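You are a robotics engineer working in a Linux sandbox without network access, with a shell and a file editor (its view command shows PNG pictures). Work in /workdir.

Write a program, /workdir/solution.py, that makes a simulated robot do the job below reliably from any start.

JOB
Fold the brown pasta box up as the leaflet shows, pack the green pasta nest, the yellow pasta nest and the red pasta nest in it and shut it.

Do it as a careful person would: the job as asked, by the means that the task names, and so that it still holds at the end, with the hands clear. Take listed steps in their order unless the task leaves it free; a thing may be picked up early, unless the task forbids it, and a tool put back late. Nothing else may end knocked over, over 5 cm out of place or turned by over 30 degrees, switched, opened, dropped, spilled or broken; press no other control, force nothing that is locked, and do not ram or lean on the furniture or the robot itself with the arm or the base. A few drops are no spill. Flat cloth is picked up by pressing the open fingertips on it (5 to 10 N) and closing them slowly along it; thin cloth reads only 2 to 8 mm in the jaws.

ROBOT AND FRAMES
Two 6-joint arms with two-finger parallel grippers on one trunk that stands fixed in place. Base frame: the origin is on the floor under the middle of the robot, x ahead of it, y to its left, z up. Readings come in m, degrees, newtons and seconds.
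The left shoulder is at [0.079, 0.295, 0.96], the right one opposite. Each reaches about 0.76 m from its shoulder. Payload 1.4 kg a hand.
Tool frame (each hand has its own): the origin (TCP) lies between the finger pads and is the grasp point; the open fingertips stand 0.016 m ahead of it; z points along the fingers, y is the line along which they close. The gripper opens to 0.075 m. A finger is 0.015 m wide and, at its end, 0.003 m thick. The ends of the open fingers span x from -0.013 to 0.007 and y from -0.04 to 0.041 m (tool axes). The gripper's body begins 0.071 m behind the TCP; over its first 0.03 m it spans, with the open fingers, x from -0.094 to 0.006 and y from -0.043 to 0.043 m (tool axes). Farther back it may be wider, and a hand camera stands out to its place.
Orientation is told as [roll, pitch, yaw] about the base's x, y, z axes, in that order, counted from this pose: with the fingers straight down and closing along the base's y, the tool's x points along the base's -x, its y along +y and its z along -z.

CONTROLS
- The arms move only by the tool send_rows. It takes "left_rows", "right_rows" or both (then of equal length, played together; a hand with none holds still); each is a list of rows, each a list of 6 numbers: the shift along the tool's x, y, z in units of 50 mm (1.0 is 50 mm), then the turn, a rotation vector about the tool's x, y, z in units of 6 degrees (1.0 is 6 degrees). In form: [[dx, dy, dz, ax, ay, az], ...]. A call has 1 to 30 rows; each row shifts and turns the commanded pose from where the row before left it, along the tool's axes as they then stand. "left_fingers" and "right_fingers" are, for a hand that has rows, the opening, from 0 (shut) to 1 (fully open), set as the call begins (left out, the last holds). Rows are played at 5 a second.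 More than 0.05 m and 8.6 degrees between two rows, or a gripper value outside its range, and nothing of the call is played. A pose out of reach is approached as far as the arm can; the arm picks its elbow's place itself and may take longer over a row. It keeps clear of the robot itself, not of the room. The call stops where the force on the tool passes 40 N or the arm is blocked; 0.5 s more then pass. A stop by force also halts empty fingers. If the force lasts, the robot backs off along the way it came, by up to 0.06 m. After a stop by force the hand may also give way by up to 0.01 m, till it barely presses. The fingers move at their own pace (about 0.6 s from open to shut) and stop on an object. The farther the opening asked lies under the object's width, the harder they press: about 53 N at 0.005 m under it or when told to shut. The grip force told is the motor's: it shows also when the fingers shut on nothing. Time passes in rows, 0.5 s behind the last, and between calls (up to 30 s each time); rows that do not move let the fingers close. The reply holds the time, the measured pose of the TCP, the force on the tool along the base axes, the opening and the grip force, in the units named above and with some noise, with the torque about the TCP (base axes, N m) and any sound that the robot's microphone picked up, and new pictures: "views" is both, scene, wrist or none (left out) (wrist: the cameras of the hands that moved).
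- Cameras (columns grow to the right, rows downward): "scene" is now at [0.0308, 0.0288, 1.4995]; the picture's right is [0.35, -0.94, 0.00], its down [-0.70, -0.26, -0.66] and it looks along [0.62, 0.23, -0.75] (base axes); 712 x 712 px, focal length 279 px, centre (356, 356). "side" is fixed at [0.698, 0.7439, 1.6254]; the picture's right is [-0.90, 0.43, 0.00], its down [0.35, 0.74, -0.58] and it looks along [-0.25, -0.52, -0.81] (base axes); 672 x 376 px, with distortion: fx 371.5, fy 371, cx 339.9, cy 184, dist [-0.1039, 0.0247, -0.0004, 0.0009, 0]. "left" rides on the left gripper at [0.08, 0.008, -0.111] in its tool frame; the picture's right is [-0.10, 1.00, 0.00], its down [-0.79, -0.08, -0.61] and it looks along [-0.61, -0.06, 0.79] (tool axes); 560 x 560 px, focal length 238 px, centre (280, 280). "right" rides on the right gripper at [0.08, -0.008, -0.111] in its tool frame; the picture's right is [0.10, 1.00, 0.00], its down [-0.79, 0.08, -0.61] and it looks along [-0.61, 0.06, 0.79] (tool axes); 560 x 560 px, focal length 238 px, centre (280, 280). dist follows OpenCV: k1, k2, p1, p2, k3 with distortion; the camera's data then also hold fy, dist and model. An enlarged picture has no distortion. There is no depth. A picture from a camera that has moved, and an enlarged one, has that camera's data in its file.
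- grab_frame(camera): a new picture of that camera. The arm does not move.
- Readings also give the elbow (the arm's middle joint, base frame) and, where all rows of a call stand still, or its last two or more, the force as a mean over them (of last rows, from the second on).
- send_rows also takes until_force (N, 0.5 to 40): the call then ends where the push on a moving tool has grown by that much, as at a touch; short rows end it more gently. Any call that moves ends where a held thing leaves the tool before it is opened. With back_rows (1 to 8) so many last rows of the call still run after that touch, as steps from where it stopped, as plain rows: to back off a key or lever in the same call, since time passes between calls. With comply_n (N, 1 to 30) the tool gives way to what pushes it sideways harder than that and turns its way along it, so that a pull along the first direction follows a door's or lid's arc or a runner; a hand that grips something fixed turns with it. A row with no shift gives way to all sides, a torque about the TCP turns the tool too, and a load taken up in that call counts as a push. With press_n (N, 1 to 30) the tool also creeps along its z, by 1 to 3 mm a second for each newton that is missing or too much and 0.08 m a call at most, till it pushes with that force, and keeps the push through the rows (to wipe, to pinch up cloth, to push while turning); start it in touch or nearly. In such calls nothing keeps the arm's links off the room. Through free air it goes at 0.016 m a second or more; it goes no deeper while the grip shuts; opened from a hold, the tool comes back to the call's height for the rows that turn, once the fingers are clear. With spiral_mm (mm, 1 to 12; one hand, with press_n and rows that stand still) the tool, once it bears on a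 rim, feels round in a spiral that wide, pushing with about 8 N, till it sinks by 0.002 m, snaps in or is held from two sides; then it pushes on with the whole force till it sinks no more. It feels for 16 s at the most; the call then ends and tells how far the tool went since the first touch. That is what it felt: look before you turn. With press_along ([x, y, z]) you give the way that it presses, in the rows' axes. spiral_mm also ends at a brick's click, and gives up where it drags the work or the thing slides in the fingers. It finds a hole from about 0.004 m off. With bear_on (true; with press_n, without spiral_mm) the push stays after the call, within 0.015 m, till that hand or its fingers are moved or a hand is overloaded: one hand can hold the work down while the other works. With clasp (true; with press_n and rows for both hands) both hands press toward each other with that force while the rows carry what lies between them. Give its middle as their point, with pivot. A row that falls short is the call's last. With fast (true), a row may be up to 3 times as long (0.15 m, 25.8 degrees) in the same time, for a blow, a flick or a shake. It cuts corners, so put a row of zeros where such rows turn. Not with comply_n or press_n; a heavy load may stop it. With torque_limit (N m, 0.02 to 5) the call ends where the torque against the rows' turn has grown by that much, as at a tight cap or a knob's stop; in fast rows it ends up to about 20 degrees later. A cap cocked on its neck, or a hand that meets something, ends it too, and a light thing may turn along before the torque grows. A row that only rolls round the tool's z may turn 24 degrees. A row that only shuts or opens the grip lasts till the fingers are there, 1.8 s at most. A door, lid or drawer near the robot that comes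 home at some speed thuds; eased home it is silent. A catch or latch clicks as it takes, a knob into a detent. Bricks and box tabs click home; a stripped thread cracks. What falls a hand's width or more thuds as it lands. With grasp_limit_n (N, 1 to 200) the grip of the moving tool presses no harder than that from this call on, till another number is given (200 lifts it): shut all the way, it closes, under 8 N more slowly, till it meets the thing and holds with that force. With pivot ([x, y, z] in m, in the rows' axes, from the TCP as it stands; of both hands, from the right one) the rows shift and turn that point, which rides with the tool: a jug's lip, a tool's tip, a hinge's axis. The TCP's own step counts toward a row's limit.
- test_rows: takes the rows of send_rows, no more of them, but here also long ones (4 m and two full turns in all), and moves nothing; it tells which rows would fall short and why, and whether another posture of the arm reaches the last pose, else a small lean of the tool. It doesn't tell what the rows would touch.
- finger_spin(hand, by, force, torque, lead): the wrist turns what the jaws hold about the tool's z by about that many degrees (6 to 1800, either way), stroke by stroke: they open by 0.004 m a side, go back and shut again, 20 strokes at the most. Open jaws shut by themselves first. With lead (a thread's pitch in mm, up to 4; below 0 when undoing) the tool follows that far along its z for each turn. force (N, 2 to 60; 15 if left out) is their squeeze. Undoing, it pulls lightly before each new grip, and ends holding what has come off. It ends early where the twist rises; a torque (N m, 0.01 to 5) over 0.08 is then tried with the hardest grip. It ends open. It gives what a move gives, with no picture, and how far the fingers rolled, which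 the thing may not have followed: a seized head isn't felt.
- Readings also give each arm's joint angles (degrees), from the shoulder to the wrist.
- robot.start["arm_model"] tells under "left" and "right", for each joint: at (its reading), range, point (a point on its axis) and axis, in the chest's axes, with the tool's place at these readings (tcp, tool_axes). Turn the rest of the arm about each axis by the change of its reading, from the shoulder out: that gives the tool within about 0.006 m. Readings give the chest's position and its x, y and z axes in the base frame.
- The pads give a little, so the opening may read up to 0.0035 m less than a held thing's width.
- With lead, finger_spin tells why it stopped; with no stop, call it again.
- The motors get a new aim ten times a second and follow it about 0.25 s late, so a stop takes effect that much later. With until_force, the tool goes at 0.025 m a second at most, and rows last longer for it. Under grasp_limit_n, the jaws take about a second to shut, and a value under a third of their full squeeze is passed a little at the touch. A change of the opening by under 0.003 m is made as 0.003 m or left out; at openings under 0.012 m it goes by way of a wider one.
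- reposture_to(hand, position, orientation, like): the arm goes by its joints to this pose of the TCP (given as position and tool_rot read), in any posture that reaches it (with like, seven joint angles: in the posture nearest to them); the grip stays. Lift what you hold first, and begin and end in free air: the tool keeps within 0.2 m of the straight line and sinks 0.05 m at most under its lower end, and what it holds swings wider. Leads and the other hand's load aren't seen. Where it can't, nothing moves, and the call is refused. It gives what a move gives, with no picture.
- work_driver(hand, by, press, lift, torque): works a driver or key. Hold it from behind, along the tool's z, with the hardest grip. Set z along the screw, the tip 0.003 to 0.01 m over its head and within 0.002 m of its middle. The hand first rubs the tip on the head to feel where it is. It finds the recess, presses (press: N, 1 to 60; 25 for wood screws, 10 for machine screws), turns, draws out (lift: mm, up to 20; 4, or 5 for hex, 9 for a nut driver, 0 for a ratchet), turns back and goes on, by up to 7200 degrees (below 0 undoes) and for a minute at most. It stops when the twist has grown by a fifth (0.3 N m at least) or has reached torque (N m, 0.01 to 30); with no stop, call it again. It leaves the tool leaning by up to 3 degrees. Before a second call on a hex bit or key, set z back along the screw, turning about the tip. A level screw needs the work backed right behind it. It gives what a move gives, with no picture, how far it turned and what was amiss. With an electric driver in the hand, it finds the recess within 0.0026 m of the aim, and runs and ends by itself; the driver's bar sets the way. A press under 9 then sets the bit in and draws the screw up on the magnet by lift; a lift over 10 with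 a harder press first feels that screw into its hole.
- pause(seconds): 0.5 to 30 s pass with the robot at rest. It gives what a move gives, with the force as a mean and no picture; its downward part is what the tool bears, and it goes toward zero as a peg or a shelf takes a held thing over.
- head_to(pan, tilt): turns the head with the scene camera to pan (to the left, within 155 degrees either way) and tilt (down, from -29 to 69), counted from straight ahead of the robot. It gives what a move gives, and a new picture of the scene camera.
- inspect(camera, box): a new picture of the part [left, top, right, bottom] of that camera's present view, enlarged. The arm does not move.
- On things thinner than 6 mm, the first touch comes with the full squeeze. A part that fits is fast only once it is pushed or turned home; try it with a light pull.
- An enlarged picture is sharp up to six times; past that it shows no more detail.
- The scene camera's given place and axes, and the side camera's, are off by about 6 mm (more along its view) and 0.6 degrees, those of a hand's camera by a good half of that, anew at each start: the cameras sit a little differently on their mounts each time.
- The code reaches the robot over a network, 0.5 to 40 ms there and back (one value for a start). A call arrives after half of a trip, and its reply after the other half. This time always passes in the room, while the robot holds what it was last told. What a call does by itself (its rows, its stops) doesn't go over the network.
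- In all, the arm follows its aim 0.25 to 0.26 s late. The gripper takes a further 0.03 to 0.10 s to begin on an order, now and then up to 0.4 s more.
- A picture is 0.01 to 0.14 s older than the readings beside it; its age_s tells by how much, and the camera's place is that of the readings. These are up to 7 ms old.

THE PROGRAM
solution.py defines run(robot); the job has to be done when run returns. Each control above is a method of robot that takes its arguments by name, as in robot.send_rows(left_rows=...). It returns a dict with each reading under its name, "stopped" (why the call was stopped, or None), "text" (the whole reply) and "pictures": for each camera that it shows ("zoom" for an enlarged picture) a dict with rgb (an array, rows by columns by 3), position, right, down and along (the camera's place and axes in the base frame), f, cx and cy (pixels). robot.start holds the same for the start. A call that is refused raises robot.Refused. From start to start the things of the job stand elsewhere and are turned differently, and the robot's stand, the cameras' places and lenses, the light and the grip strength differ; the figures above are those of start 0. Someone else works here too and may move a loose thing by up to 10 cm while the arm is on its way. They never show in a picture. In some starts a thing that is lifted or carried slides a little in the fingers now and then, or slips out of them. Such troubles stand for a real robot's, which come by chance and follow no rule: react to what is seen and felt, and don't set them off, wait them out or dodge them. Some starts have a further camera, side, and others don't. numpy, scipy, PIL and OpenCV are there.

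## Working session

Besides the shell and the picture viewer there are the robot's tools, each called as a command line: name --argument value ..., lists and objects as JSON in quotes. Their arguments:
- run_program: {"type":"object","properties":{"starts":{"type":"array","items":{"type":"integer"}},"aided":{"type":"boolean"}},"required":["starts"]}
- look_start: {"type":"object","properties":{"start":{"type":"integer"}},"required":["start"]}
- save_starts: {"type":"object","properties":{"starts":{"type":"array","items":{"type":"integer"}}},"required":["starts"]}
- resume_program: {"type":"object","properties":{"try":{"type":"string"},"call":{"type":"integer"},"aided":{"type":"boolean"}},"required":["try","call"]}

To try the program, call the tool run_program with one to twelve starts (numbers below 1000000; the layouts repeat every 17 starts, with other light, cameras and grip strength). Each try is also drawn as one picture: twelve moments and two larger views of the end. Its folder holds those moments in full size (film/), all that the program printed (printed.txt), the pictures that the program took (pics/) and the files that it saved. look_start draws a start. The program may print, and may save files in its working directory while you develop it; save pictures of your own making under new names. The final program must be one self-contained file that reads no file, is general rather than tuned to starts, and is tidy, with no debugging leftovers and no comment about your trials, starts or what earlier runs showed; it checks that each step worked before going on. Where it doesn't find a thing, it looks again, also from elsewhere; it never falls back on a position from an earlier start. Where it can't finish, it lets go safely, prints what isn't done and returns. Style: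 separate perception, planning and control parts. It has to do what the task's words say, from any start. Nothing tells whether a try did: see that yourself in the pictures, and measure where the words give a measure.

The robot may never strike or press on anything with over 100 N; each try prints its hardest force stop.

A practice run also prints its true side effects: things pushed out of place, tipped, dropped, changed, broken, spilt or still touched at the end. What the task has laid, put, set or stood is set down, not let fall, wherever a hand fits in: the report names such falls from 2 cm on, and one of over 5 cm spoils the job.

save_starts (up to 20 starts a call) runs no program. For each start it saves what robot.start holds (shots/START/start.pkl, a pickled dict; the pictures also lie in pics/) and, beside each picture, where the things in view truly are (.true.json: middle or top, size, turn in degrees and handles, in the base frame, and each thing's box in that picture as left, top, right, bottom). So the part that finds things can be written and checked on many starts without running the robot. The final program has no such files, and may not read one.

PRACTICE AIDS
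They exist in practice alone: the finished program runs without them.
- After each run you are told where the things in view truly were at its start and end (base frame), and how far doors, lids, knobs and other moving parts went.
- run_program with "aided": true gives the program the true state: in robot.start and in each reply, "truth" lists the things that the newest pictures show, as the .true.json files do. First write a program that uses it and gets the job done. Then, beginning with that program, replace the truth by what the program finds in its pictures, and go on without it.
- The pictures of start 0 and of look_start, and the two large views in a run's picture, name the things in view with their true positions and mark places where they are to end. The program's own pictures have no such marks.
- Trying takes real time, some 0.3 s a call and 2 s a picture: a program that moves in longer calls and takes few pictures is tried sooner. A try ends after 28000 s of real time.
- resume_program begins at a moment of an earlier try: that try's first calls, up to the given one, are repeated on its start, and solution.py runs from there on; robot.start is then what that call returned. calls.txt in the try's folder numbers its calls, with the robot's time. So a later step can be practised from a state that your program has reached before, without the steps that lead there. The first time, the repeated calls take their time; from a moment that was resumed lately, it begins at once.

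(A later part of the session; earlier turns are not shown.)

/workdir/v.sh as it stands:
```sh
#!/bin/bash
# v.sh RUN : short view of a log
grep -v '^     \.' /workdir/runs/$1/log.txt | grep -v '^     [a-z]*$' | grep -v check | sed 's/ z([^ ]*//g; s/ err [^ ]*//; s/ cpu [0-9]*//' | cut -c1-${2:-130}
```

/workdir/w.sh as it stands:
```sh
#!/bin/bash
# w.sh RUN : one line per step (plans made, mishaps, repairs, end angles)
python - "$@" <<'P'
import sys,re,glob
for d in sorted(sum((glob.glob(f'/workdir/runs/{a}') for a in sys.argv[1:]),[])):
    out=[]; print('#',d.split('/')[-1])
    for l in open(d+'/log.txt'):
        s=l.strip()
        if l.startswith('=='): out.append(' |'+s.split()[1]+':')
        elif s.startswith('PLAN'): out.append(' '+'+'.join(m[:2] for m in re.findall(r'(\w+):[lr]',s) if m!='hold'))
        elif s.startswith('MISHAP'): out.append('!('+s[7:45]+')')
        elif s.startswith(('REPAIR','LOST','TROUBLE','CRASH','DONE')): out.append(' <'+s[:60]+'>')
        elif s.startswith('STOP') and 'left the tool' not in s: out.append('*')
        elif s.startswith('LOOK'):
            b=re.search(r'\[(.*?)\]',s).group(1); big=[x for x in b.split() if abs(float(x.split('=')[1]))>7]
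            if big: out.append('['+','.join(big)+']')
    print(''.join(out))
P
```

run_program --starts '[6,7,10,13,16,15,2,37]' --aided true

```text
start 6: the program ran to its end; ended at 1247 s after 583 calls; force stops 0; side effects: none; picture: runs/070_start6/film.png
truly, at the start (base frame, m): brown pasta box middle [0.428, 0.104, 0.751], turned 45.0 degrees; green pasta nest middle [0.577, -0.204, 0.771], turned -48.0 degrees; brown pasta box inside top [0.426, 0.105, 0.753], turned 45.0 degrees; yellow pasta nest middle [0.644, -0.143, 0.771], turned 2.0 degrees; red pasta nest middle [0.711, -0.083, 0.771], turned 52.0 degrees; brown pasta box left back ear middle [0.275, 0.093, 0.751], turned to 0.0 degrees (shut 90.0, open 0.0); brown pasta box back wall middle [0.356, 0.175, 0.751], turned to -0.0 degrees (shut 90.0, open 0.0); brown pasta box left side middle [0.346, 0.022, 0.751], turned to 0.0 degrees (shut 90.0, open 0.0); brown pasta box left lid wing middle [0.212, 0.171, 0.751], turned to 0.0 degrees (shut 90.0, open 0.0); brown pasta box lid middle [0.289, 0.243, 0.751], turned to 0.0 degrees (shut 90.0, open 0.0); brown pasta box left front ear middle [0.418, -0.05, 0.751], turned to -0.0 degrees (shut 90.0, open 0.0); brown pasta box front wall middle [0.499, 0.033, 0.751], turned to -0.0 degrees (shut 90.0, open 0.0); brown pasta box right back ear middle [0.438, 0.257, 0.751], turned to 0.0 degrees (shut 90.0, open 0.0); brown pasta box right side middle [0.509, 0.186, 0.751], turned to 0.0 degrees (shut 90.0, open 0.0); brown pasta box wall top middle [0.518, 0.014, 0.751], turned to -0.0 degrees (shut 90.0, open 0.0); brown pasta box right lid wing middle [0.361, 0.32, 0.751], turned to 0.0 degrees (shut 90.0, open 0.0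)
truly, at the end (base frame, m): brown pasta box middle [0.51, 0.058, 0.751], turned 44.0 degrees; green pasta nest middle [0.48, 0.082, 0.765], turned -51.0 degrees; brown pasta box inside top [0.509, 0.059, 0.753], turned 44.0 degrees; yellow pasta nest middle [0.486, 0.011, 0.765], turned -3.0 degrees; red pasta nest middle [0.553, 0.077, 0.765], turned 47.0 degrees; box leaflet middle [0.501, 0.494, 0.883], turned -40.0 degrees; brown pasta box right back ear middle [0.505, 0.155, 0.776], turned to 90.6 degrees (shut 90.0, open 0.0); brown pasta box back wall middle [0.456, 0.113, 0.776], turned to 87.7 degrees (shut 90.0, open 0.0); brown pasta box left back ear middle [0.413, 0.065, 0.776], turned to 91.4 degrees (shut 90.0, open 0.0)
truly, parts that move: brown pasta box left back ear turns from 90 (shut) to 0 (open) degrees: 0 at the start, -3.5 to 160.3 on the way, 91.4 at the end; brown pasta box back wall turns from 90 (shut) to 0 (open) degrees: -0 at the start, -0.3 to 90.7 on the way, 87.7 at the end; brown pasta box left side turns from 90 (shut) to 0 (open) degrees: 0 at the start, 0 to 136.2 on the way, 89.7 at the end; brown pasta box left lid wing turns from 90 (shut) to 0 (open) degrees: 0 at the start, 0 to 163 on the way, 94.3 at the end; brown pasta box lid turns from 90 (shut) to 0 (open) degrees: 0 at the start, -0.1 to 94.9 on the way, 94.9 at the end; brown pasta box left front ear turns from 90 (shut) to 0 (open) degrees: -0 at the start, -3.5 to 136.1 on the way, 89.6 at the end; brown pasta box front wall turns from 90 (shut) to 0 (open) degrees: -0 at the start, -0.1 to 93.2 on the way, 89.5 at the end; brown pasta box right back ear turns from 90 (shut) to 0 (open) degrees: 0 at the start, -6.5 to 167.4 on the way, 90.6 at the end

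start 7: the program ran to its end; ended at 1264 s after 586 calls; force stops 0; side effects: none; picture: runs/070_start7/film.png
truly, at the start (base frame, m): brown pasta box middle [0.463, 0.14, 0.751], turned 45.0 degrees; green pasta nest middle [0.604, -0.176, 0.771], turned -36.0 degrees; brown pasta box inside top [0.462, 0.141, 0.753], turned 45.0 degrees; yellow pasta nest middle [0.657, -0.103, 0.771], turned 14.0 degrees; red pasta nest middle [0.711, -0.031, 0.771], turned 64.0 degrees; brown pasta box left back ear middle [0.31, 0.129, 0.751], turned to 0.0 degrees (shut 90.0, open 0.0); brown pasta box left lid wing middle [0.248, 0.206, 0.751], turned to 0.0 degrees (shut 90.0, open 0.0); brown pasta box back wall middle [0.392, 0.211, 0.751], turned to -0.0 degrees (shut 90.0, open 0.0); brown pasta box left side middle [0.381, 0.058, 0.751], turned to 0.0 degrees (shut 90.0, open 0.0); brown pasta box lid middle [0.324, 0.278, 0.751], turned to 0.0 degrees (shut 90.0, open 0.0); brown pasta box lid flap middle [0.26, 0.343, 0.751], turned to 0.0 degrees (shut 90.0, open 0.0); brown pasta box left front ear middle [0.454, -0.015, 0.751], turned to -0.0 degrees (shut 90.0, open 0.0); brown pasta box right back ear middle [0.474, 0.292, 0.751], turned to 0.0 degrees (shut 90.0, open 0.0); brown pasta box right lid wing middle [0.396, 0.355, 0.751], turned to 0.0 degrees (shut 90.0, open 0.0); brown pasta box front wall middle [0.534, 0.068, 0.751], turned to -0.0 degrees (shut 90.0, open 0.0); brown pasta box right side middle [0.545, 0.221, 0.751], turned to 0.0 degrees (shut 90.0, open 0.0)
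truly, at the end (base frame, m): brown pasta box middle [0.486, 0.096, 0.751], turned 41.0 degrees; green pasta nest middle [0.461, 0.05, 0.765], turned -52.0 degrees; brown pasta box inside top [0.485, 0.097, 0.753], turned 41.0 degrees; yellow pasta nest middle [0.458, 0.123, 0.765], turned -2.0 degrees; red pasta nest middle [0.531, 0.115, 0.765], turned 49.0 degrees; box leaflet middle [0.594, 0.485, 0.883], turned -41.0 degrees; brown pasta box right back ear middle [0.486, 0.194, 0.776], turned to 89.4 degrees (shut 90.0, open 0.0); brown pasta box back wall middle [0.434, 0.154, 0.776], turned to 87.6 degrees (shut 90.0, open 0.0); brown pasta box left back ear middle [0.389, 0.108, 0.776], turned to 90.3 degrees (shut 90.0, open 0.0); brown pasta box lid middle [0.481, 0.101, 0.796], turned to 95.0 degrees (shut 90.0, open 0.0); brown pasta box right lid wing middle [0.547, 0.157, 0.778], turned to 92.8 degrees (shut 90.0, open 0.0); brown pasta box right side middle [0.554, 0.157, 0.776], turned to 89.7 degrees (shut 90.0, open 0.0)
truly, parts that move: brown pasta box left back ear turns from 90 (shut) to 0 (open) degrees: 0 at the start, -0.7 to 163.1 on the way, 90.3 at the end; brown pasta box left lid wing turns from 90 (shut) to 0 (open) degrees: 0 at the start, 0 to 158.6 on the way, 91.6 at the end; brown pasta box back wall turns from 90 (shut) to 0 (open) degrees: -0 at the start, -0.1 to 90.6 on the way, 87.6 at the end; brown pasta box left side turns from 90 (shut) to 0 (open) degrees: 0 at the start, 0 to 134.5 on the way, 89.4 at the end; brown pasta box lid turns from 90 (shut) to 0 (open) degrees: 0 at the start, 0 to 95 on the way, 95 at the end; brown pasta box lid flap turns from 90 (shut) to 0 (open) degrees: 0 at the start, 0 to 104.7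 on the way, 84.7 at the end; brown pasta box left front ear turns from 90 (shut) to 0 (open) degrees: -0 at the start, -0.7 to 135.3 on the way, 89.6 at the end; brown pasta box right back ear turns from 90 (shut) to 0 (open) degrees: 0 at the start, -2.1 to 154.4 on the way, 89.4 at the end

start 10: the program ran to its end; ended at 1217 s after 561 calls; force stops 0; side effects: none; picture: runs/070_start10/film.png
truly, at the start (base frame, m): brown pasta box middle [0.463, 0.069, 0.751], turned 45.0 degrees; green pasta nest middle [0.593, -0.255, 0.771], turned -46.0 degrees; brown pasta box inside top [0.462, 0.07, 0.753], turned 45.0 degrees; yellow pasta nest middle [0.658, -0.192, 0.771], turned 4.0 degrees; red pasta nest middle [0.723, -0.129, 0.771], turned 54.0 degrees; brown pasta box left back ear middle [0.31, 0.058, 0.751], turned to 0.0 degrees (shut 90.0, open 0.0); brown pasta box left lid wing middle [0.248, 0.135, 0.751], turned to 0.0 degrees (shut 90.0, open 0.0); brown pasta box back wall middle [0.392, 0.14, 0.751], turned to -0.0 degrees (shut 90.0, open 0.0); brown pasta box lid middle [0.324, 0.208, 0.751], turned to 0.0 degrees (shut 90.0, open 0.0); brown pasta box left side middle [0.381, -0.013, 0.751], turned to 0.0 degrees (shut 90.0, open 0.0); brown pasta box lid flap middle [0.26, 0.272, 0.751], turned to 0.0 degrees (shut 90.0, open 0.0); brown pasta box left front ear middle [0.454, -0.085, 0.751], turned to -0.0 degrees (shut 90.0, open 0.0); brown pasta box right back ear middle [0.474, 0.221, 0.751], turned to 0.0 degrees (shut 90.0, open 0.0); brown pasta box right lid wing middle [0.396, 0.284, 0.751], turned to 0.0 degrees (shut 90.0, open 0.0); brown pasta box right side middle [0.545, 0.151, 0.751], turned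 to 0.0 degrees (shut 90.0, open 0.0); brown pasta box front wall middle [0.534, -0.002, 0.751], turned to -0.0 degrees (shut 90.0, open 0.0)
truly, at the end (base frame, m): brown pasta box middle [0.481, 0.084, 0.751], turned 38.0 degrees; green pasta nest middle [0.453, 0.04, 0.765], turned -63.0 degrees; brown pasta box inside top [0.48, 0.085, 0.753], turned 38.0 degrees; yellow pasta nest middle [0.454, 0.112, 0.765], turned -13.0 degrees; red pasta nest middle [0.526, 0.097, 0.765], turned 38.0 degrees; box leaflet middle [0.574, 0.436, 0.883], turned -43.0 degrees; brown pasta box back wall middle [0.434, 0.145, 0.776], turned to 87.7 degrees (shut 90.0, open 0.0); brown pasta box right back ear middle [0.488, 0.181, 0.776], turned to 90.6 degrees (shut 90.0, open 0.0); brown pasta box left back ear middle [0.385, 0.102, 0.776], turned to 90.3 degrees (shut 90.0, open 0.0); brown pasta box lid middle [0.477, 0.089, 0.796], turned to 95.0 degrees (shut 90.0, open 0.0); brown pasta box right lid wing middle [0.547, 0.14, 0.778], turned to 90.2 degrees (shut 90.0, open 0.0); brown pasta box right side middle [0.553, 0.14, 0.776], turned to 89.7 degrees (shut 90.0, open 0.0)
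truly, parts that move: brown pasta box left back ear turns from 90 (shut) to 0 (open) degrees: 0 at the start, -4.5 to 158.1 on the way, 90.3 at the end; brown pasta box left lid wing turns from 90 (shut) to 0 (open) degrees: 0 at the start, 0 to 163.1 on the way, 94.3 at the end; brown pasta box back wall turns from 90 (shut) to 0 (open) degrees: -0 at the start, -0.3 to 90.7 on the way, 87.7 at the end; brown pasta box lid turns from 90 (shut) to 0 (open) degrees: 0 at the start, 0 to 95 on the way, 95 at the end; brown pasta box left side turns from 90 (shut) to 0 (open) degrees: 0 at the start, 0 to 136.7 on the way, 88.9 at the end; brown pasta box lid flap turns from 90 (shut) to 0 (open) degrees: 0 at the start, 0 to 104.6 on the way, 84.7 at the end; brown pasta box left front ear turns from 90 (shut) to 0 (open) degrees: -0 at the start, -4.5 to 133.1 on the way, 89.6 at the end; brown pasta box right back ear turns from 90 (shut) to 0 (open) degrees: 0 at the start, -4.8 to 159.3 on the way, 90.6 at the end

start 13: the program ran to its end; ended at 1205 s after 556 calls; force stops 0; side effects: none; picture: runs/070_start13/film.png
truly, at the start (base frame, m): brown pasta box middle [0.392, 0.21, 0.751], turned 45.0 degrees; green pasta nest middle [0.574, -0.07, 0.771], turned -44.0 degrees; brown pasta box inside top [0.391, 0.212, 0.753], turned 45.0 degrees; yellow pasta nest middle [0.636, -0.005, 0.771], turned 6.0 degrees; red pasta nest middle [0.698, 0.06, 0.771], turned 56.0 degrees; brown pasta box left back ear middle [0.24, 0.2, 0.751], turned to 0.0 degrees (shut 90.0, open 0.0); brown pasta box left side middle [0.31, 0.129, 0.751], turned to 0.0 degrees (shut 90.0, open 0.0); brown pasta box back wall middle [0.321, 0.282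, 0.751], turned to -0.0 degrees (shut 90.0, open 0.0); brown pasta box left lid wing middle [0.177, 0.277, 0.751], turned to 0.0 degrees (shut 90.0, open 0.0); brown pasta box left front ear middle [0.383, 0.056, 0.751], turned to -0.0 degrees (shut 90.0, open 0.0); brown pasta box lid middle [0.253, 0.349, 0.751], turned to 0.0 degrees (shut 90.0, open 0.0); brown pasta box front wall middle [0.463, 0.139, 0.751], turned to -0.0 degrees (shut 90.0, open 0.0); brown pasta box wall top middle [0.483, 0.12, 0.751], turned to -0.0 degrees (shut 90.0, open 0.0); brown pasta box right back ear middle [0.403, 0.363, 0.751], turned to 0.0 degrees (shut 90.0, open 0.0); brown pasta box right side middle [0.474, 0.292, 0.751], turned to 0.0 degrees (shut 90.0, open 0.0); brown pasta box inner wall middle [0.502, 0.101, 0.751], turned to 0.0 degrees (shut 90.0, open 0.0)
truly, at the end (base frame, m): brown pasta box middle [0.477, 0.137, 0.751], turned 35.0 degrees; green pasta nest middle [0.53, 0.143, 0.765], turned -23.0 degrees; brown pasta box inside top [0.476, 0.138, 0.753], turned 35.0 degrees; yellow pasta nest middle [0.461, 0.167, 0.765], turned -10.0 degrees; red pasta nest middle [0.45, 0.094, 0.765], turned 62.0 degrees; box leaflet middle [0.518, 0.543, 0.883], turned -38.0 degrees; brown pasta box back wall middle [0.433, 0.201, 0.776], turned to 88.4 degrees (shut 90.0, open 0.0); brown pasta box right back ear middle [0.488, 0.234, 0.776], turned to 89.5 degrees (shut 90.0, open 0.0); brown pasta box left back ear middle [0.382, 0.161, 0.776], turned to 89.5 degrees (shut 90.0, open 0.0); brown pasta box lid middle [0.473, 0.142, 0.796], turned to 94.2 degrees (shut 90.0, open 0.0); brown pasta box right lid wing middle [0.545, 0.19, 0.778], turned to 92.7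 degrees (shut 90.0, open 0.0); brown pasta box left lid wing middle [0.404, 0.092, 0.778], turned to 93.7 degrees (shut 90.0, open 0.0); brown pasta box right side middle [0.552, 0.189, 0.776], turned to 89.6 degrees (shut 90.0, open 0.0); brown pasta box left side middle [0.402, 0.085, 0.776], turned to 89.6 degrees (shut 90.0, open 0.0)
truly, parts that move: brown pasta box left back ear turns from 90 (shut) to 0 (open) degrees: 0 at the start, -2.9 to 155.6 on the way, 89.5 at the end; brown pasta box left side turns from 90 (shut) to 0 (open) degrees: 0 at the start, 0 to 135.9 on the way, 89.6 at the end; brown pasta box back wall turns from 90 (shut) to 0 (open) degrees: -0 at the start, -0.6 to 90.5 on the way, 88.4 at the end; brown pasta box left lid wing turns from 90 (shut) to 0 (open) degrees: 0 at the start, 0 to 163.2 on the way, 93.7 at the end; brown pasta box left front ear turns from 90 (shut) to 0 (open) degrees: -0 at the start, -2.9 to 136.5 on the way, 89.6 at the end; brown pasta box lid turns from 90 (shut) to 0 (open) degrees: 0 at the start, 0 to 94.4 on the way, 94.2 at the end; brown pasta box front wall turns from 90 (shut) to 0 (open) degrees: -0 at the start, -0 to 92.7 on the way, 89.5 at the end; brown pasta box wall top turns from 90 (shut) to 0 (open) degrees: -0 at the start, -0 to 97.2 on the way, 81 at the end

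start 16: the program ran to its end; ended at 1034 s after 466 calls; force stops 0; side effects: none; picture: runs/070_start16/film.png
truly, at the start (base frame, m): brown pasta box middle [0.428, 0.175, 0.751], turned 45.0 degrees; green pasta nest middle [0.596, -0.133, 0.771], turned -42.0 degrees; brown pasta box inside top [0.426, 0.176, 0.753], turned 45.0 degrees; yellow pasta nest middle [0.657, -0.066, 0.771], turned 8.0 degrees; red pasta nest middle [0.717, 0.001, 0.771], turned 58.0 degrees; brown pasta box left back ear middle [0.275, 0.164, 0.751], turned to 0.0 degrees (shut 90.0, open 0.0); brown pasta box left side middle [0.346, 0.093, 0.751], turned to 0.0 degrees (shut 90.0, open 0.0); brown pasta box back wall middle [0.356, 0.246, 0.751], turned to -0.0 degrees (shut 90.0, open 0.0); brown pasta box left lid wing middle [0.212, 0.241, 0.751], turned to 0.0 degrees (shut 90.0, open 0.0); brown pasta box left front ear middle [0.418, 0.021, 0.751], turned to -0.0 degrees (shut 90.0, open 0.0); brown pasta box lid middle [0.289, 0.314, 0.751], turned to 0.0 degrees (shut 90.0, open 0.0); brown pasta box front wall middle [0.499, 0.104, 0.751], turned to -0.0 degrees (shut 90.0, open 0.0); brown pasta box wall top middle [0.518, 0.084, 0.751], turned to -0.0 degrees (shut 90.0, open 0.0); brown pasta box right back ear middle [0.438, 0.327, 0.751], turned to 0.0 degrees (shut 90.0, open 0.0); brown pasta box right side middle [0.509, 0.257, 0.751], turned to 0.0 degrees (shut 90.0, open 0.0); brown pasta box inner wall middle [0.537, 0.065, 0.751], turned to 0.0 degrees (shut 90.0, open 0.0)
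truly, at the end (base frame, m): brown pasta box middle [0.489, 0.107, 0.751], turned 58.0 degrees; green pasta nest middle [0.48, 0.057, 0.765], turned -42.0 degrees; brown pasta box inside top [0.488, 0.107, 0.753], turned 58.0 degrees; yellow pasta nest middle [0.459, 0.125, 0.765], turned 9.0 degrees; red pasta nest middle [0.717, 0.001, 0.771], turned 58.0 degrees; brown pasta box lid flap middle [0.319, 0.212, 0.912], turned to 51.6 degrees (shut 90.0, open 0.0); brown pasta box right lid wing middle [0.411, 0.258, 0.853], turned to 88.4 degrees (shut 90.0, open 0.0); brown pasta box lid middle [0.355, 0.189, 0.839], turned to 6.6 degrees (shut 90.0, open 0.0); brown pasta box left lid wing middle [0.32, 0.11, 0.853], turned to 93.4 degrees (shut 90.0, open 0.0); box leaflet middle [0.523, 0.543, 0.883], turned -41.0 degrees; brown pasta box right back ear middle [0.462, 0.2, 0.776], turned to 91.6 degrees (shut 90.0, open 0.0); brown pasta box back wall middle [0.409, 0.156, 0.768], turned to 43.0 degrees (shut 90.0, open 0.0); brown pasta box right side middle [0.538, 0.185, 0.776], turned to 88.7 degrees (shut 90.0, open 0.0); brown pasta box left back ear middle [0.394, 0.089, 0.776], turned to 93.6 degrees (shut 90.0, open 0.0)
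truly, parts that move: brown pasta box left back ear turns from 90 (shut) to 0 (open) degrees: 0 at the start, -1.7 to 162 on the way, 93.6 at the end; brown pasta box left side turns from 90 (shut) to 0 (open) degrees: 0 at the start, 0 to 135.2 on the way, 89 at the end; brown pasta box back wall turns from 90 (shut) to 0 (open) degrees: -0 at the start, -0.2 to 90.6 on the way, 43 at the end; brown pasta box left lid wing turns from 90 (shut) to 0 (open) degrees: 0 at the start, 0 to 161.4 on the way, 93.4 at the end; brown pasta box left front ear turns from 90 (shut) to 0 (open) degrees: -0 at the start, -1.7 to 136.1 on the way, 89.6 at the end; brown pasta box lid turns from 90 (shut) to 0 (open) degrees: 0 at the start, 0 to 20.8 on the way, 6.6 at the end; brown pasta box front wall turns from 90 (shut) to 0 (open) degrees: -0 at the start, -0 to 93.4 on the way, 89.5 at the end; brown pasta box wall top turns from 90 (shut) to 0 (open) degrees: -0 at the start, -0 to 100.5 on the way, 80.8 at the end

start 15: the program ran to its end; ended at 126 s after 56 calls; force stops 0; side effects: none; picture: runs/070_start15/film.png
truly, at the start (base frame, m): brown pasta box middle [0.476, 0.171, 0.751], turned 0.0 degrees; green pasta nest middle [0.41, -0.125, 0.771], turned -90.0 degrees; brown pasta box inside top [0.476, 0.173, 0.753], turned 0.0 degrees; yellow pasta nest middle [0.5, -0.125, 0.771], turned -40.0 degrees; red pasta nest middle [0.59, -0.125, 0.771], turned 10.0 degrees; brown pasta box left side middle [0.36, 0.171, 0.751], turned to 0.0 degrees (shut 90.0, open 0.0); brown pasta box left front ear middle [0.36, 0.069, 0.751], turned to -0.0 degrees (shut 90.0, open 0.0); brown pasta box left back ear middle [0.361, 0.271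, 0.751], turned to 0.0 degrees (shut 90.0, open 0.0); brown pasta box front wall middle [0.476, 0.07, 0.751], turned to -0.0 degrees (shut 90.0, open 0.0); brown pasta box wall top middle [0.476, 0.043, 0.751], turned to -0.0 degrees (shut 90.0, open 0.0); brown pasta box inner wall middle [0.476, 0.016, 0.751], turned to 0.0 degrees (shut 90.0, open 0.0); brown pasta box back wall middle [0.476, 0.272, 0.751], turned to -0.0 degrees (shut 90.0, open 0.0); brown pasta box left lid wing middle [0.371, 0.371, 0.751], turned to 0.0 degrees (shut 90.0, open 0.0); brown pasta box right side middle [0.592, 0.171, 0.751], turned to 0.0 degrees (shut 90.0, open 0.0); brown pasta box right front ear middle [0.592, 0.069, 0.751], turned to -0.0 degrees (shut 90.0, open 0.0); brown pasta box lid middle [0.476, 0.367, 0.751], turned to 0.0 degrees (shut 90.0, open 0.0)
truly, at the end (base frame, m): brown pasta box middle [0.448, 0.15, 0.752], turned -7.0 degrees; green pasta nest middle [0.41, -0.125, 0.771], turned -90.0 degrees; brown pasta box inside top [0.449, 0.152, 0.753], turned -7.0 degrees; yellow pasta nest middle [0.5, -0.125, 0.771], turned -40.0 degrees; red pasta nest middle [0.59, -0.125, 0.771], turned 10.0 degrees; brown pasta box left lid wing middle [0.368, 0.36, 0.752], turned to 0.0 degrees (shut 90.0, open 0.0); brown pasta box left back ear middle [0.346, 0.263, 0.752], turned to 0.1 degrees (shut 90.0, open 0.0); brown pasta box lid middle [0.472, 0.345, 0.751], turned to 0.0 degrees (shut 90.0, open 0.0); brown pasta box lid flap middle [0.483, 0.435, 0.751], turned to 0.0 degrees (shut 90.0, open 0.0); brown pasta box back wall middle [0.46, 0.25, 0.752], turned to -0.0 degrees (shut 90.0, open 0.0); brown pasta box left side middle [0.334, 0.164, 0.752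], turned to 0.1 degrees (shut 90.0, open 0.0); brown pasta box right lid wing middle [0.577, 0.335, 0.752], turned to 0.0 degrees (shut 90.0, open 0.0); brown pasta box right back ear middle [0.575, 0.236, 0.752], turned to 0.0 degrees (shut 90.0, open 0.0); pasta board middle [0.5, -0.125, 0.754], turned -90.0 degrees; brown pasta box left front ear middle [0.322, 0.062, 0.752], turned to 0.0 degrees (shut 90.0, open 0.0)
truly, parts that move: brown pasta box left side turns from 90 (shut) to 0 (open) degrees: 0 at the start, 0 to 13.3 on the way, 0.1 at the end; brown pasta box left front ear turns from 90 (shut) to 0 (open) degrees: -0 at the start, -0 to -0 on the way, 0 at the end; brown pasta box left back ear turns from 90 (shut) to 0 (open) degrees: 0 at the start, 0 to 0.1 on the way, 0.1 at the end; brown pasta box front wall turns from 90 (shut) to 0 (open) degrees: -0 at the start, -0 to -0 on the way, 0 at the end; brown pasta box wall top turns from 90 (shut) to 0 (open) degrees: -0 at the start, -0 to -0 on the way, -0 at the end; brown pasta box inner wall turns from 90 (shut) to 0 (open) degrees: 0 at the start, 0 to 0 on the way, 0 at the end; brown pasta box back wall turns from 90 (shut) to 0 (open) degrees: -0 at the start, -0 to -0 on the way, -0 at the end; brown pasta box left lid wing turns from 90 (shut) to 0 (open) degrees: 0 at the start, 0 to 0 on the way, 0 at the end

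start 2: the program ran to its end; ended at 1260 s after 613 calls; force stops 0; side effects: none; picture: runs/070_start2/film.png
truly, at the start (base frame, m): brown pasta box middle [0.322, 0.14, 0.751], turned 45.0 degrees; green pasta nest middle [0.501, -0.154, 0.771], turned -46.0 degrees; brown pasta box inside top [0.32, 0.141, 0.753], turned 45.0 degrees; yellow pasta nest middle [0.566, -0.092, 0.771], turned 4.0 degrees; red pasta nest middle [0.631, -0.03, 0.771], turned 54.0 degrees; brown pasta box back wall middle [0.25, 0.211, 0.751], turned to -0.0 degrees (shut 90.0, open 0.0); brown pasta box left side middle [0.24, 0.058, 0.751], turned to 0.0 degrees (shut 90.0, open 0.0); brown pasta box left back ear middle [0.169, 0.129, 0.751], turned to 0.0 degrees (shut 90.0, open 0.0); brown pasta box right side middle [0.403, 0.221, 0.751], turned to 0.0 degrees (shut 90.0, open 0.0); brown pasta box right back ear middle [0.332, 0.292, 0.751], turned to 0.0 degrees (shut 90.0, open 0.0); brown pasta box front wall middle [0.393, 0.068, 0.751], turned to -0.0 degrees (shut 90.0, open 0.0); brown pasta box lid middle [0.183, 0.278, 0.751], turned to 0.0 degrees (shut 90.0, open 0.0); brown pasta box wall top middle [0.412, 0.049, 0.751], turned to -0.0 degrees (shut 90.0, open 0.0); brown pasta box left front ear middle [0.312, -0.015, 0.751], turned to -0.0 degrees (shut 90.0, open 0.0); brown pasta box left lid wing middle [0.106, 0.206, 0.751], turned to 0.0 degrees (shut 90.0, open 0.0); brown pasta box right front ear middle [0.476, 0.149, 0.751], turned to -0.0 degrees (shut 90.0, open 0.0)
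truly, at the end (base frame, m): brown pasta box middle [0.447, 0.103, 0.751], turned 33.0 degrees; green pasta nest middle [0.497, 0.11, 0.765], turned -60.0 degrees; brown pasta box inside top [0.446, 0.105, 0.753], turned 33.0 degrees; yellow pasta nest middle [0.426, 0.133, 0.765], turned -11.0 degrees; red pasta nest middle [0.422, 0.061, 0.765], turned 58.0 degrees; box leaflet middle [0.425, 0.497, 0.883], turned -39.0 degrees; brown pasta box back wall middle [0.405, 0.168, 0.776], turned to 87.6 degrees (shut 90.0, open 0.0); brown pasta box right back ear middle [0.462, 0.2, 0.776], turned to 90.2 degrees (shut 90.0, open 0.0); brown pasta box left back ear middle [0.353, 0.13, 0.776], turned to 90.0 degrees (shut 90.0, open 0.0); brown pasta box lid middle [0.443, 0.109, 0.796], turned to 95.0 degrees (shut 90.0, open 0.0); brown pasta box right lid wing middle [0.518, 0.154, 0.778], turned to 89.4 degrees (shut 90.0, open 0.0); brown pasta box right side middle [0.524, 0.153, 0.776], turned to 89.7 degrees (shut 90.0, open 0.0); brown pasta box left lid wing middle [0.372, 0.06, 0.778], turned to 92.0 degrees (shut 90.0, open 0.0); brown pasta box left side middle [0.37, 0.054, 0.776], turned to 89.7 degrees (shut 90.0, open 0.0)
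truly, parts that move: brown pasta box back wall turns from 90 (shut) to 0 (open) degrees: -0 at the start, -0.1 to 90.6 on the way, 87.6 at the end; brown pasta box left side turns from 90 (shut) to 0 (open) degrees: 0 at the start, 0 to 136.2 on the way, 89.7 at the end; brown pasta box left back ear turns from 90 (shut) to 0 (open) degrees: 0 at the start, -3.5 to 161 on the way, 90 at the end; brown pasta box right side turns from 90 (shut) to 0 (open) degrees: 0 at the start, 0 to 137.1 on the way, 89.7 at the end; brown pasta box right back ear turns from 90 (shut) to 0 (open) degrees: 0 at the start, -5.3 to 154.5 on the way, 90.2 at the end; brown pasta box front wall turns from 90 (shut) to 0 (open) degrees: -0 at the start, -0 to 94.3 on the way, 89.5 at the end; brown pasta box lid turns from 90 (shut) to 0 (open) degrees: 0 at the start, 0 to 95 on the way, 95 at the end; brown pasta box wall top turns from 90 (shut) to 0 (open) degrees: -0 at the start, -0 to 99.6 on the way, 80.7 at the end

start 37: the program ran to its end; ended at 137 s after 62 calls; force stops 0; side effects: none; picture: runs/070_start37/film.png
truly, at the start (base frame, m): brown pasta box middle [0.476, 0.171, 0.751], turned 0.0 degrees; green pasta nest middle [0.352, -0.139, 0.771], turned -95.0 degrees; brown pasta box inside top [0.476, 0.173, 0.753], turned 0.0 degrees; yellow pasta nest middle [0.442, -0.148, 0.771], turned -45.0 degrees; red pasta nest middle [0.531, -0.156, 0.771], turned 5.0 degrees; brown pasta box left side middle [0.36, 0.171, 0.751], turned to 0.0 degrees (shut 90.0, open 0.0); pasta board middle [0.442, -0.148, 0.754], turned -95.0 degrees; brown pasta box left back ear middle [0.361, 0.271, 0.751], turned to 0.0 degrees (shut 90.0, open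 0.0); brown pasta box left front ear middle [0.36, 0.069, 0.751], turned to -0.0 degrees (shut 90.0, open 0.0); brown pasta box back wall middle [0.476, 0.272, 0.751], turned to -0.0 degrees (shut 90.0, open 0.0); brown pasta box front wall middle [0.476, 0.07, 0.751], turned to -0.0 degrees (shut 90.0, open 0.0); brown pasta box wall top middle [0.476, 0.043, 0.751], turned to -0.0 degrees (shut 90.0, open 0.0); brown pasta box left lid wing middle [0.371, 0.371, 0.751], turned to 0.0 degrees (shut 90.0, open 0.0); brown pasta box inner wall middle [0.476, 0.016, 0.751], turned to 0.0 degrees (shut 90.0, open 0.0); brown pasta box lid middle [0.476, 0.367, 0.751], turned to 0.0 degrees (shut 90.0, open 0.0); brown pasta box right side middle [0.592, 0.171, 0.751], turned to 0.0 degrees (shut 90.0, open 0.0)
truly, at the end (base frame, m): brown pasta box middle [0.452, 0.15, 0.752], turned -7.0 degrees; green pasta nest middle [0.352, -0.139, 0.771], turned -95.0 degrees; brown pasta box inside top [0.452, 0.152, 0.753], turned -7.0 degrees; yellow pasta nest middle [0.442, -0.148, 0.771], turned -45.0 degrees; red pasta nest middle [0.531, -0.156, 0.771], turned 5.0 degrees; brown pasta box left lid wing middle [0.37, 0.36, 0.752], turned to 0.0 degrees (shut 90.0, open 0.0); brown pasta box left back ear middle [0.349, 0.263, 0.756], turned to 0.0 degrees (shut 90.0, open 0.0); brown pasta box lid middle [0.474, 0.345, 0.752], turned to 0.0 degrees (shut 90.0, open 0.0); brown pasta box lid flap middle [0.485, 0.435, 0.752], turned to 0.0 degrees (shut 90.0, open 0.0); brown pasta box back wall middle [0.463, 0.25, 0.752], turned to -0.0 degrees (shut 90.0, open 0.0); brown pasta box left side middle [0.337, 0.163, 0.756], turned to 10.3 degrees (shut 90.0, open 0.0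); pasta board middle [0.442, -0.148, 0.754], turned -95.0 degrees; brown pasta box right lid wing middle [0.579, 0.336, 0.752], turned to 0.0 degrees (shut 90.0, open 0.0); brown pasta box right back ear middle [0.578, 0.236, 0.752], turned to 0.1 degrees (shut 90.0, open 0.0); brown pasta box left front ear middle [0.325, 0.061, 0.756], turned to 0.0 degrees (shut 90.0, open 0.0)
truly, parts that move: brown pasta box left side turns from 90 (shut) to 0 (open) degrees: 0 at the start, 0 to 30 on the way, 10.3 at the end; brown pasta box left back ear turns from 90 (shut) to 0 (open) degrees: 0 at the start, 0 to 0 on the way, 0 at the end; brown pasta box left front ear turns from 90 (shut) to 0 (open) degrees: -0 at the start, -0 to -0 on the way, 0 at the end; brown pasta box back wall turns from 90 (shut) to 0 (open) degrees: -0 at the start, -0 to -0 on the way, -0 at the end; brown pasta box front wall turns from 90 (shut) to 0 (open) degrees: -0 at the start, -0 to -0 on the way, 0 at the end; brown pasta box wall top turns from 90 (shut) to 0 (open) degrees: -0 at the start, -0 to -0 on the way, -0 at the end; brown pasta box left lid wing turns from 90 (shut) to 0 (open) degrees: 0 at the start, 0 to 0 on the way, 0 at the end; brown pasta box inner wall turns from 90 (shut) to 0 (open) degrees: 0 at the start, 0 to 0 on the way, 0 at the end
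```

```bash
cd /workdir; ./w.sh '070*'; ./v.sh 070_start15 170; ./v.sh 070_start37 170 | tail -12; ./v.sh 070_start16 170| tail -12
```

```text
# 070_start10
 |0: |1: nu+pu+se |2: nu+pu+se |3: pu+se |4: lu pu+se |5: lu pu+se |6: pu+se |7: lu lu nu pu ho lu lu ro |8: lu nu pu la |9: lu nu+pu+se |10: nu+pu+se |11: pu |12: se |13: ca |14: ca |15: ca lu ca |16: lu sh <DONE t=1216 cpu=217>
# 070_start13
 |0: |1: nu+pu+se |2: nu+pu+se |3: pu+se |4: lu pu+se |5: lu pu+se |6: pu+se |7: lu lu nu pu ho lu lu ro |8: lu nu pu la |9: lu nu+pu+se |10: nu+pu+se |11: pu |12: lu se |13: ca |14: ca |15: ca ca |16: lu sh!(the wings are caught on the ears) sh <DONE t=1203 cpu=197>
# 070_start15
 |0: |1: nu+pu+se!(a pose is out of reach) <TROUBLE a pose is out of reach>
# 070_start16
 |0: |1: nu+pu+se |2: nu+pu+se |3: pu+se |4: lu pu+se |5: lu pu+se |6: pu+se |7: lu nu pu ho lu lu ro |8: lu nu pu la |9: lu nu+pu+se |10: nu+pu+se |11: pu |12: se |13: ca |14: ca |15: <TROUBLE the nest is out of reach>
# 070_start2
 |0: |1: nu+pu+se |2: nu+pu+se |3: pu+se |4: pu+se |5: lu pu+se |6: pu lu se se |7: lu nu+pu lu ho lu lu ro sq |8: lu nu lu pu la |9: lu nu+pu+se |10: nu lu pu+se |11: pu |12: se |13: ca |14: ca |15: ca |16: lu sh <DONE t=1259 cpu=199>
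# 070_start37
 |0: |1: nu+pu+se!(a pose is out of reach) <TROUBLE a pose is out of reach>
# 070_start6
 |0: |1: nu+pu+se |2: nu+pu+se |3: pu+se |4: lu pu+se |5: pu lu se |6: pu se se |7: lu lu nu pu ho lu ro |8: lu nu!(a pose is out of reach) nu pu la |9: lu nu+pu+se |10: nu+pu+se |11: pu |12: se |13: ca |14: ca |15: ca lu ca |16: sh <DONE t=1246 cpu=196>
# 070_start7
 |0: |1: nu+pu+se |2: nu+pu+se |3: pu+se |4: lu pu+se |5: pu se se |6: pu se |7: lu nu+pu ho lu lu ro |8: lu nu pu la |9: lu nu+pu+se |10: nu+pu+se se |11: pu |12: se |13: ca |14: ca |15: ca!(the fingers have missed the nest) ca lu ca |16: lu sh <DONE t=1262 cpu=187>
== 0 finding the blank t=0
  resync ['0.4,-0.1,0.5,-0.7,0.5,0.6', '-0.1,0.0,0.1,0.1,0.0,-0.3'] > ['0.3,-0.1,0.2,-0.5,0.5,0.5', '0.2,0.1,0.1,0.2,0.0,-0.1'] set() 1.4s
  NESTS #41 yellow 493,-125,758 red 581,-126,758 err -2,-2,0; green 402,-126,758 err -1,-1,0;
== 1 the left side t=68
  PLAN hold:r2.3 nudge:l0.1 push:l0.1 set:l0.1
   !! left hand out of reach, approached as far as the arm can: row 4 (row 4: the arm would meet the other arm; short by 0.005
  MISHAP a pose is out of reach
  withdraw
   !! left hand out of reach, approached as far as the arm can: row 1 (row 1: the arm would meet the other arm; short by 0.011
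   !! right hand out of reach, approached as far as the arm can: row 14 (row 14: joint 4 at its end (1 is at the shoulder); sh
TROUBLE a pose is out of reach
  withdraw
  resync ['-10.1,-15.1,22.1,-16.5,-13.0,-0.4', '-0.3,0.5,-1.6,3.1,0.7,-1.0'] > ['0.0,0.1,-0.2,-0.1,-0.1,0.2', '0.1,0.2,-0.3,0.4,0.4,-0.2'] set() 1.7s
  resync ['0.3,-0.2,0.6,-0.6,0.5,0.5', '-0.1,0.0,0.0,-0.5,0.2,0.2'] > ['-0.2,-0.0,0.2,-0.5,-0.0,0.1', '-0.1,-0.1,0.1,-0.6,0.1,0.1'] set() 1.4s
  NESTS #41 red 538,-153,752 yellow 450,-145,752 err -1,-0,0; green 361,-138,752 err -0,-2,0;
== 1 the left side t=66
  PLAN hold:r2.2 nudge:l0.0 push:l0.1 set:l0.1
   !! left hand out of reach, approached as far as the arm can: row 6 (row 6: the arm would meet the other arm; short by 0.004
  MISHAP a pose is out of reach
  withdraw
   !! left hand out of reach, approached as far as the arm can: row 1 (row 1: the arm would meet the other arm; short by 0.009
   !! right hand out of reach, approached as far as the arm can: row 10 (row 10: joint 4 at its end (1 is at the shoulder); sh
TROUBLE a pose is out of reach
  withdraw
  resync ['-7.6,-15.9,22.1,-17.5,-10.5,0.6', '0.5,1.2,-1.6,1.5,1.3,0.2'] > ['0.1,-0.1,-0.0,-0.1,-0.2,0.0', '-0.2,0.1,-0.1,0.4,0.1,0.0'] set() 1.7s
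  PLAN carry:r1.5
    nest off [ 4.   1.  16.8]
  LOOK #451 t=1003 q=0.37 l5/0.32 r11/0.42 @492,113,59 [P=-3]: L=90 R=89 lf=89 rf=89 lb=94 rb=92 F=88 T=81 I=100 B=43 D=7 P=52 lw=93 rw=88 stale L lf rf F T I
  NESTS #452 yellow 663,-58,756 red 721,10,756 err -1,-1,0; green -47,-17 err -1,1,-0;
== 14 packing the yellow nest t=1003
  PLAN carry:r2.1
    nest off [ 8.   5.  16.8]
  LOOK #464 t=1032 q=0.37 l5/0.37 r9/0.41 @492,113,59 [P=-3]: L=90 R=89 lf=90 rf=89 lb=94 rb=92 F=88 T=81 I=99 B=43 D=7 P=52 lw=93 rw=88 stale L lf rf F T I
  NESTS #466 red 721,10,756 yellow -1,37 err -2,1,-0; green -47,-17 err -1,1,-0;
== 15 packing the red nest t=1032
TROUBLE the nest is out of reach
  withdraw
```

```bash
cd /workdir; cut -c1-260 runs/070_start15/log.txt | sed -n 3,40p; cut -c1-260 runs/070_start37/log.txt | sed -n 3,40p; cat src/c_arm.py
```

```text
  NESTS #41 yellow 493,-125,758 err -1,-1,0; red 581,-126,758 err -2,-2,0; green 402,-126,758 err -1,-1,0;
== 1 the left side t=68
  PLAN hold:r2.3 z(32,56,-77)x(-4,-7,-6) nudge:l0.1 z(-24,0,-97)x(0,-10,-0) push:l0.1 z(27,-21,-94)x(1,10,-2) set:l0.1 z(14,-21,-97)x(-0,-10,2)
    check 0.51/0.51
     . 44 r 47,-42,0 F-2,-3,-17 R27 || @468,172,0
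     nudge
     . 46 l -150,2,0 F-0,-1,-9 R14 || 
     . 47 l -143,3,0 F8,-2,-5 R4 || @469,173,0
     . 48 l -147,4,1 F18,-4,-9 R16 | r 48,-42,-2 F-16,-6,-14 R27 || @470,174,-1
   !! left hand out of reach, approached as far as the arm can: row 4 (row 4: the arm would meet the other arm; short by 0.005
     . 49 l -132,2,11 F0,0,0 R14 | r 34,-47,-17 F0,0,0 R28 || L=13
  MISHAP a pose is out of reach
  withdraw
   !! left hand out of reach, approached as far as the arm can: row 1 (row 1: the arm would meet the other arm; short by 0.011
     . 50 l -132,2,12 F0,0,0 R15 || 
     . 51 r 15,-55,-7 F15,7,9 R6 || @445,157,-6
   !! right hand out of reach, approached as far as the arm can: row 14 (row 14: joint 4 at its end (1 is at the shoulder); sh
TROUBLE a pose is out of reach
  withdraw
  resync ['-10.1,-15.1,22.1,-16.5,-13.0,-0.4', '-0.3,0.5,-1.6,3.1,0.7,-1.0'] > ['0.0,0.1,-0.2,-0.1,-0.1,0.2', '0.1,0.2,-0.3,0.4,0.4,-0.2'] set() 1.7s
  NESTS #41 red 538,-153,752 err -2,-1,0; yellow 450,-145,752 err -1,-0,0; green 361,-138,752 err -0,-2,0;
== 1 the left side t=66
  PLAN hold:r2.2 z(33,55,-77)x(-4,-7,-6) nudge:l0.0 z(-24,0,-97)x(0,-10,-0) push:l0.1 z(27,-21,-94)x(1,10,-2) set:l0.1 z(14,-21,-97)x(-0,-10,2)
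    check 0.52/0.52
     . 44 r 48,-48,-2 F-1,-1,-19 R26 || @482,174,1
     nudge
     . 46 l -150,3,-0 F-1,-1,-9 R13 || 
     . 47 l -142,4,0 F8,-2,-7 R11 || L=1 @483,175,1
     . 48 l -146,4,1 F17,-4,-11 R12 | r 49,-49,-1 F-16,-4,-16 R30 || @485,176,-0
     . 49 l -59,-12,25 F0,2,5 R4 | r 50,-48,-1 F-17,-3,-16 R32 || L=3
     . 50 l -150,-4,21 F1,1,5 R2 | r 47,-48,-1 F-4,-3,-17 R26 || 
     nudge
     . 52 l -155,-3,-1 F-0,0,-8 R17 || 
     . 53 l -147,-3,-1 F9,-0,-3 R7 || 
     . 54 l -147,-1,-0 F18,-2,-8 R19 | r 50,-49,-1 F-17,-4,-15 R30 || @485,177,-0
   !! left hand out of reach, approached as far as the arm can: row 6 (row 6: the arm would meet the other arm; short by 0.004
     . 55 l -129,-2,19 F0,0,0 R15 | r 34,-53,-17 F0,0,0 R29 || L=26 @486,177,-0
  MISHAP a pose is out of reach
  withdraw
   !! left hand out of reach, approached as far as the arm can: row 1 (row 1: the arm would meet the other arm; short by 0.009
     . 56 l -128,-2,21 F0,0,0 R13 || L=30
     . 57 r 15,-57,-10 F16,5,9 R9 || L=10 @463,163,-5
   !! right hand out of reach, approached as far as the arm can: row 10 (row 10: joint 4 at its end (1 is at the shoulder); sh
TROUBLE a pose is out of reach
  withdraw
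  resync ['-7.6,-15.9,22.1,-17.5,-10.5,0.6', '0.5,1.2,-1.6,1.5,1.3,0.2'] > ['0.1,-0.1,-0.0,-0.1,-0.2,0.0', '-0.2,0.1,-0.1,0.4,0.1,0.0'] set() 1.7s


# ======================================================================================
# Model of an arm
# ======================================================================================

class Chain:
    """The six joints of an arm, as the robot describes them."""

    USED = [0, 1, 3, 4, 5, 6]

    def __init__(self, start, hand):
        model = start['arm_model'][hand]
        chest = np.array(start['chest position']) * 1000
        self.home = np.radians(model['at'])[self.USED]
        self.low, self.high = np.radians(model['range'])[self.USED].T
        self.points = np.array(model['point'])[self.USED] * 1000 + chest
        self.axes = unit(np.array(model['axis'])[self.USED])
        self.tool = pose(np.array(model['tcp']) * 1000 + chest, nearest_rotation(np.array(model['tool_axes']).T))
        self.wrist = self.points[5] + self.axes[5] * dot(self.points[4] - self.points[5], self.axes[5])

    def links(self, q):
        """How each link has moved from its home pose: (..., 6, 4, 4)."""
        moved, out = np.eye(4), []
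        for i in range(6):
            moved = moved @ swing(self.points[i], self.axes[i], np.degrees(q[..., i] - self.home[i]))
            out.append(moved)
        return np.stack(out, -3)

    def forward(self, q):
        return self.links(q)[..., 5, :, :] @ self.tool

    def joints(self, q):
        """A point on each joint's axis, and that axis."""
        links = self.links(q)
        return rotate(links[..., :3, :3], self.points) + links[..., :3, 3], rotate(links[..., :3, :3], self.axes)

    def balls(self, q):
        """Balls that fill the upper arm, the forearm and the wrist."""
        p, links = self.points, self.links(q)
        outward = unit(p[4] - self.wrist)
        parts = {1: _balls(p[1] + 90 * unit(p[2] - p[1]), p[2], 4, 55), 2: _balls(p[2] + 45 * Z, p[3], 7, 44),
                 3: np.vstack([_balls(p[3], p[3] + 30 * outward, 2, 42), _balls(self.wrist, self.wrist + 64 * outward, 3, 41)])}
        return np.concatenate([carry(links[..., link, :, :], balls) for link, balls in parts.items()], -2)

    def torques(self, q, point, force):
        """The joint torques (N m) that make the tool push with a force at a point."""
        points, axes = self.joints(q)
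        return dot(axes, np.cross(point[..., None, :] - points, np.asarray(force)[..., None, :])) / 1000

    def solve(self, tool):
        """Joint angles for tool poses. Beyond reach the elbow comes out past straight."""
        p, a = self.points, self.axes
        moved = tool @ inverse(self.tool)
        normal = a[1]
        wrist = place(moved, self.wrist) - p[0]
        outward = np.cross(normal, Z)
        d0 = angle_about(a[0], outward * np.sign(outward @ (self.wrist - p[0])), wrist)
        back = turn(a[0], -np.degrees(d0))
        wrist, rest = rotate(back, wrist) + p[0], back @ moved[..., :3, :3]
        aim = rotate(rest, a[5])
        d4 = (np.arcsin(np.clip(aim @ normal, -1, 1)) - np.arcsin(a[5] @ normal)) * np.sign(np.cross(a[4], a[5]) @ normal)
        tilt = turn(a[4], np.degrees(d4))
        pitch = angle_about(normal, rotate(tilt, a[5]), aim)
        lean = turn(normal, np.degrees(pitch))
        d5 = angle_about(a[5], a[4], rotate(np.swapaxes(lean @ tilt, -1, -2) @ rest, a[4]))
        span = wrist - rotate(lean, self.wrist - p[3]) - p[1]
        upper, fore = p[2] - p[1], p[3] - p[2]
        cosine = (dot(span, span) - upper @ upper - fore @ fore) / (2 * np.sqrt((upper @ upper) * (fore @ fore)))
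        bend = np.arccos(np.clip(cosine, -1, 1)) - np.clip(3 * (cosine - 1), 0, 1)
        bent = angle_about(normal, upper, fore)
        d2 = np.sign(bent) * bend - bent
        d1 = angle_about(normal, upper + rotate(turn(normal, np.degrees(d2)), fore), span)
        q = self.home + np.stack([d0, d1, d2, pitch - d1 - d2, d4, d5], -1)
        middle = (self.low + self.high) / 2
        return (q - middle + np.pi) % (2 * np.pi) - np.pi + middle

    def margin(self, q):
        """Degrees left to the nearest joint's end, or to a stretched elbow."""
        low = np.maximum(self.low, np.radians([-180, -180, 27, -180, -180, -180]))
        return np.degrees(np.minimum(q - low, self.high - q).min(-1))


class Arm:
    """An arm with what is known of how its true pose differs from its readings."""

    STIFFNESS = np.array([310, 300, 300, 20, 18, 12.0])
    REST = np.radians([-50, -30, 108, 74, 90, 0])
    WATCH = np.radians([-32, -14, 101, 74, 48, -80])
    FRICTION = np.array([1.0, 1.5, 1.5, 0.12, 0.1, 0.1])
    GIVE = np.array([1.5, 1.1, 1.0, 7.5, 5.4, 10.0]) / 1000

    def __init__(self, start, hand):
        self.hand = hand
        self.chain = Chain(start, hand)
        self.offsets, self.shift, self.mount = np.zeros(6), np.zeros(3), np.zeros(6)
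        self.camera = inverse(self.read_pose(start)) @ camera_pose(start['pictures'][hand])
        self.camera[:3, 3] = 80, 7.5 if hand == 'left' else -7.5, -111

    def read_pose(self, reply):
        rotation = Rotation.from_euler('xyz', reply[self.hand + '_tool_rot'], degrees=True).as_matrix()
        return pose(np.array(reply[self.hand + '_position']) * 1000, rotation * [-1, 1, -1])

    def read_joints(self, reply):
        return self.chain.solve(self.read_pose(reply))

    def sag(self, q):
        """How far the hand's weight bends the joints beyond what the motors read."""
        return self.GIVE * self.chain.torques(q, place(self.chain.forward(q), (-40, 0, -110)), (0, 0, -9.0))

    def true_joints(self, q, aim=None):
        """The joints' true angles at readings q, with the motors aiming at aim."""
        torque = 0 if aim is None else self.STIFFNESS * (aim - q)
        return q + self.offsets + self.sag(q) - self.GIVE * torque

    def tool(self, q):
        return pose(self.shift) @ self.chain.forward(q)

    def solve(self, tool):
        return self.chain.solve(pose(-self.shift) @ tool)

    def eye(self, readings, aim):
        """The true pose of the hand's camera."""
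        return self.tool(self.true_joints(readings, aim)) @ self.camera @ twist(self.mount)

    def outline(self, q, gap):
        """Balls round the arm and its hand."""
        return self.told_outline(q, gap) + [*self.shift, 0]

    def told_outline(self, aims, gap):
        """Balls round the arm where the robot takes it to be, as it keeps the arms clear of each other."""
        return np.concatenate([self.chain.balls(aims), carry(self.chain.forward(aims), rough_hand(gap))], -2)

    def aim(self, q, force=(0, 0, 0), spot=(0, 0, 0)):
        """What to tell the motors, so that the joints truly stand at q while the tool's spot pushes with the force."""
        tool = self.chain.forward(q)
        torque = self.chain.torques(q, tool[..., :3, 3] + rotate(tool[..., :3, :3], spot), force)
        return q - self.offsets - self.sag(q) + torque * (1 / self.STIFFNESS + self.GIVE)

    def push(self, q, aim, spot):
        """The force with which the tool's spot pushes, as the motors' lag shows it."""
        levers = self.chain.torques(q, place(self.chain.forward(q), spot), np.eye(3)).T
        return np.linalg.lstsq(levers / self.FRICTION[:, None], self.STIFFNESS * (aim - q) / self.FRICTION, rcond=None)[0]


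def camera_pose(picture):
    return pose(np.array(picture['position']) * 1000, nearest_rotation(np.c_[picture['right'], picture['down'], picture['along']]))
```

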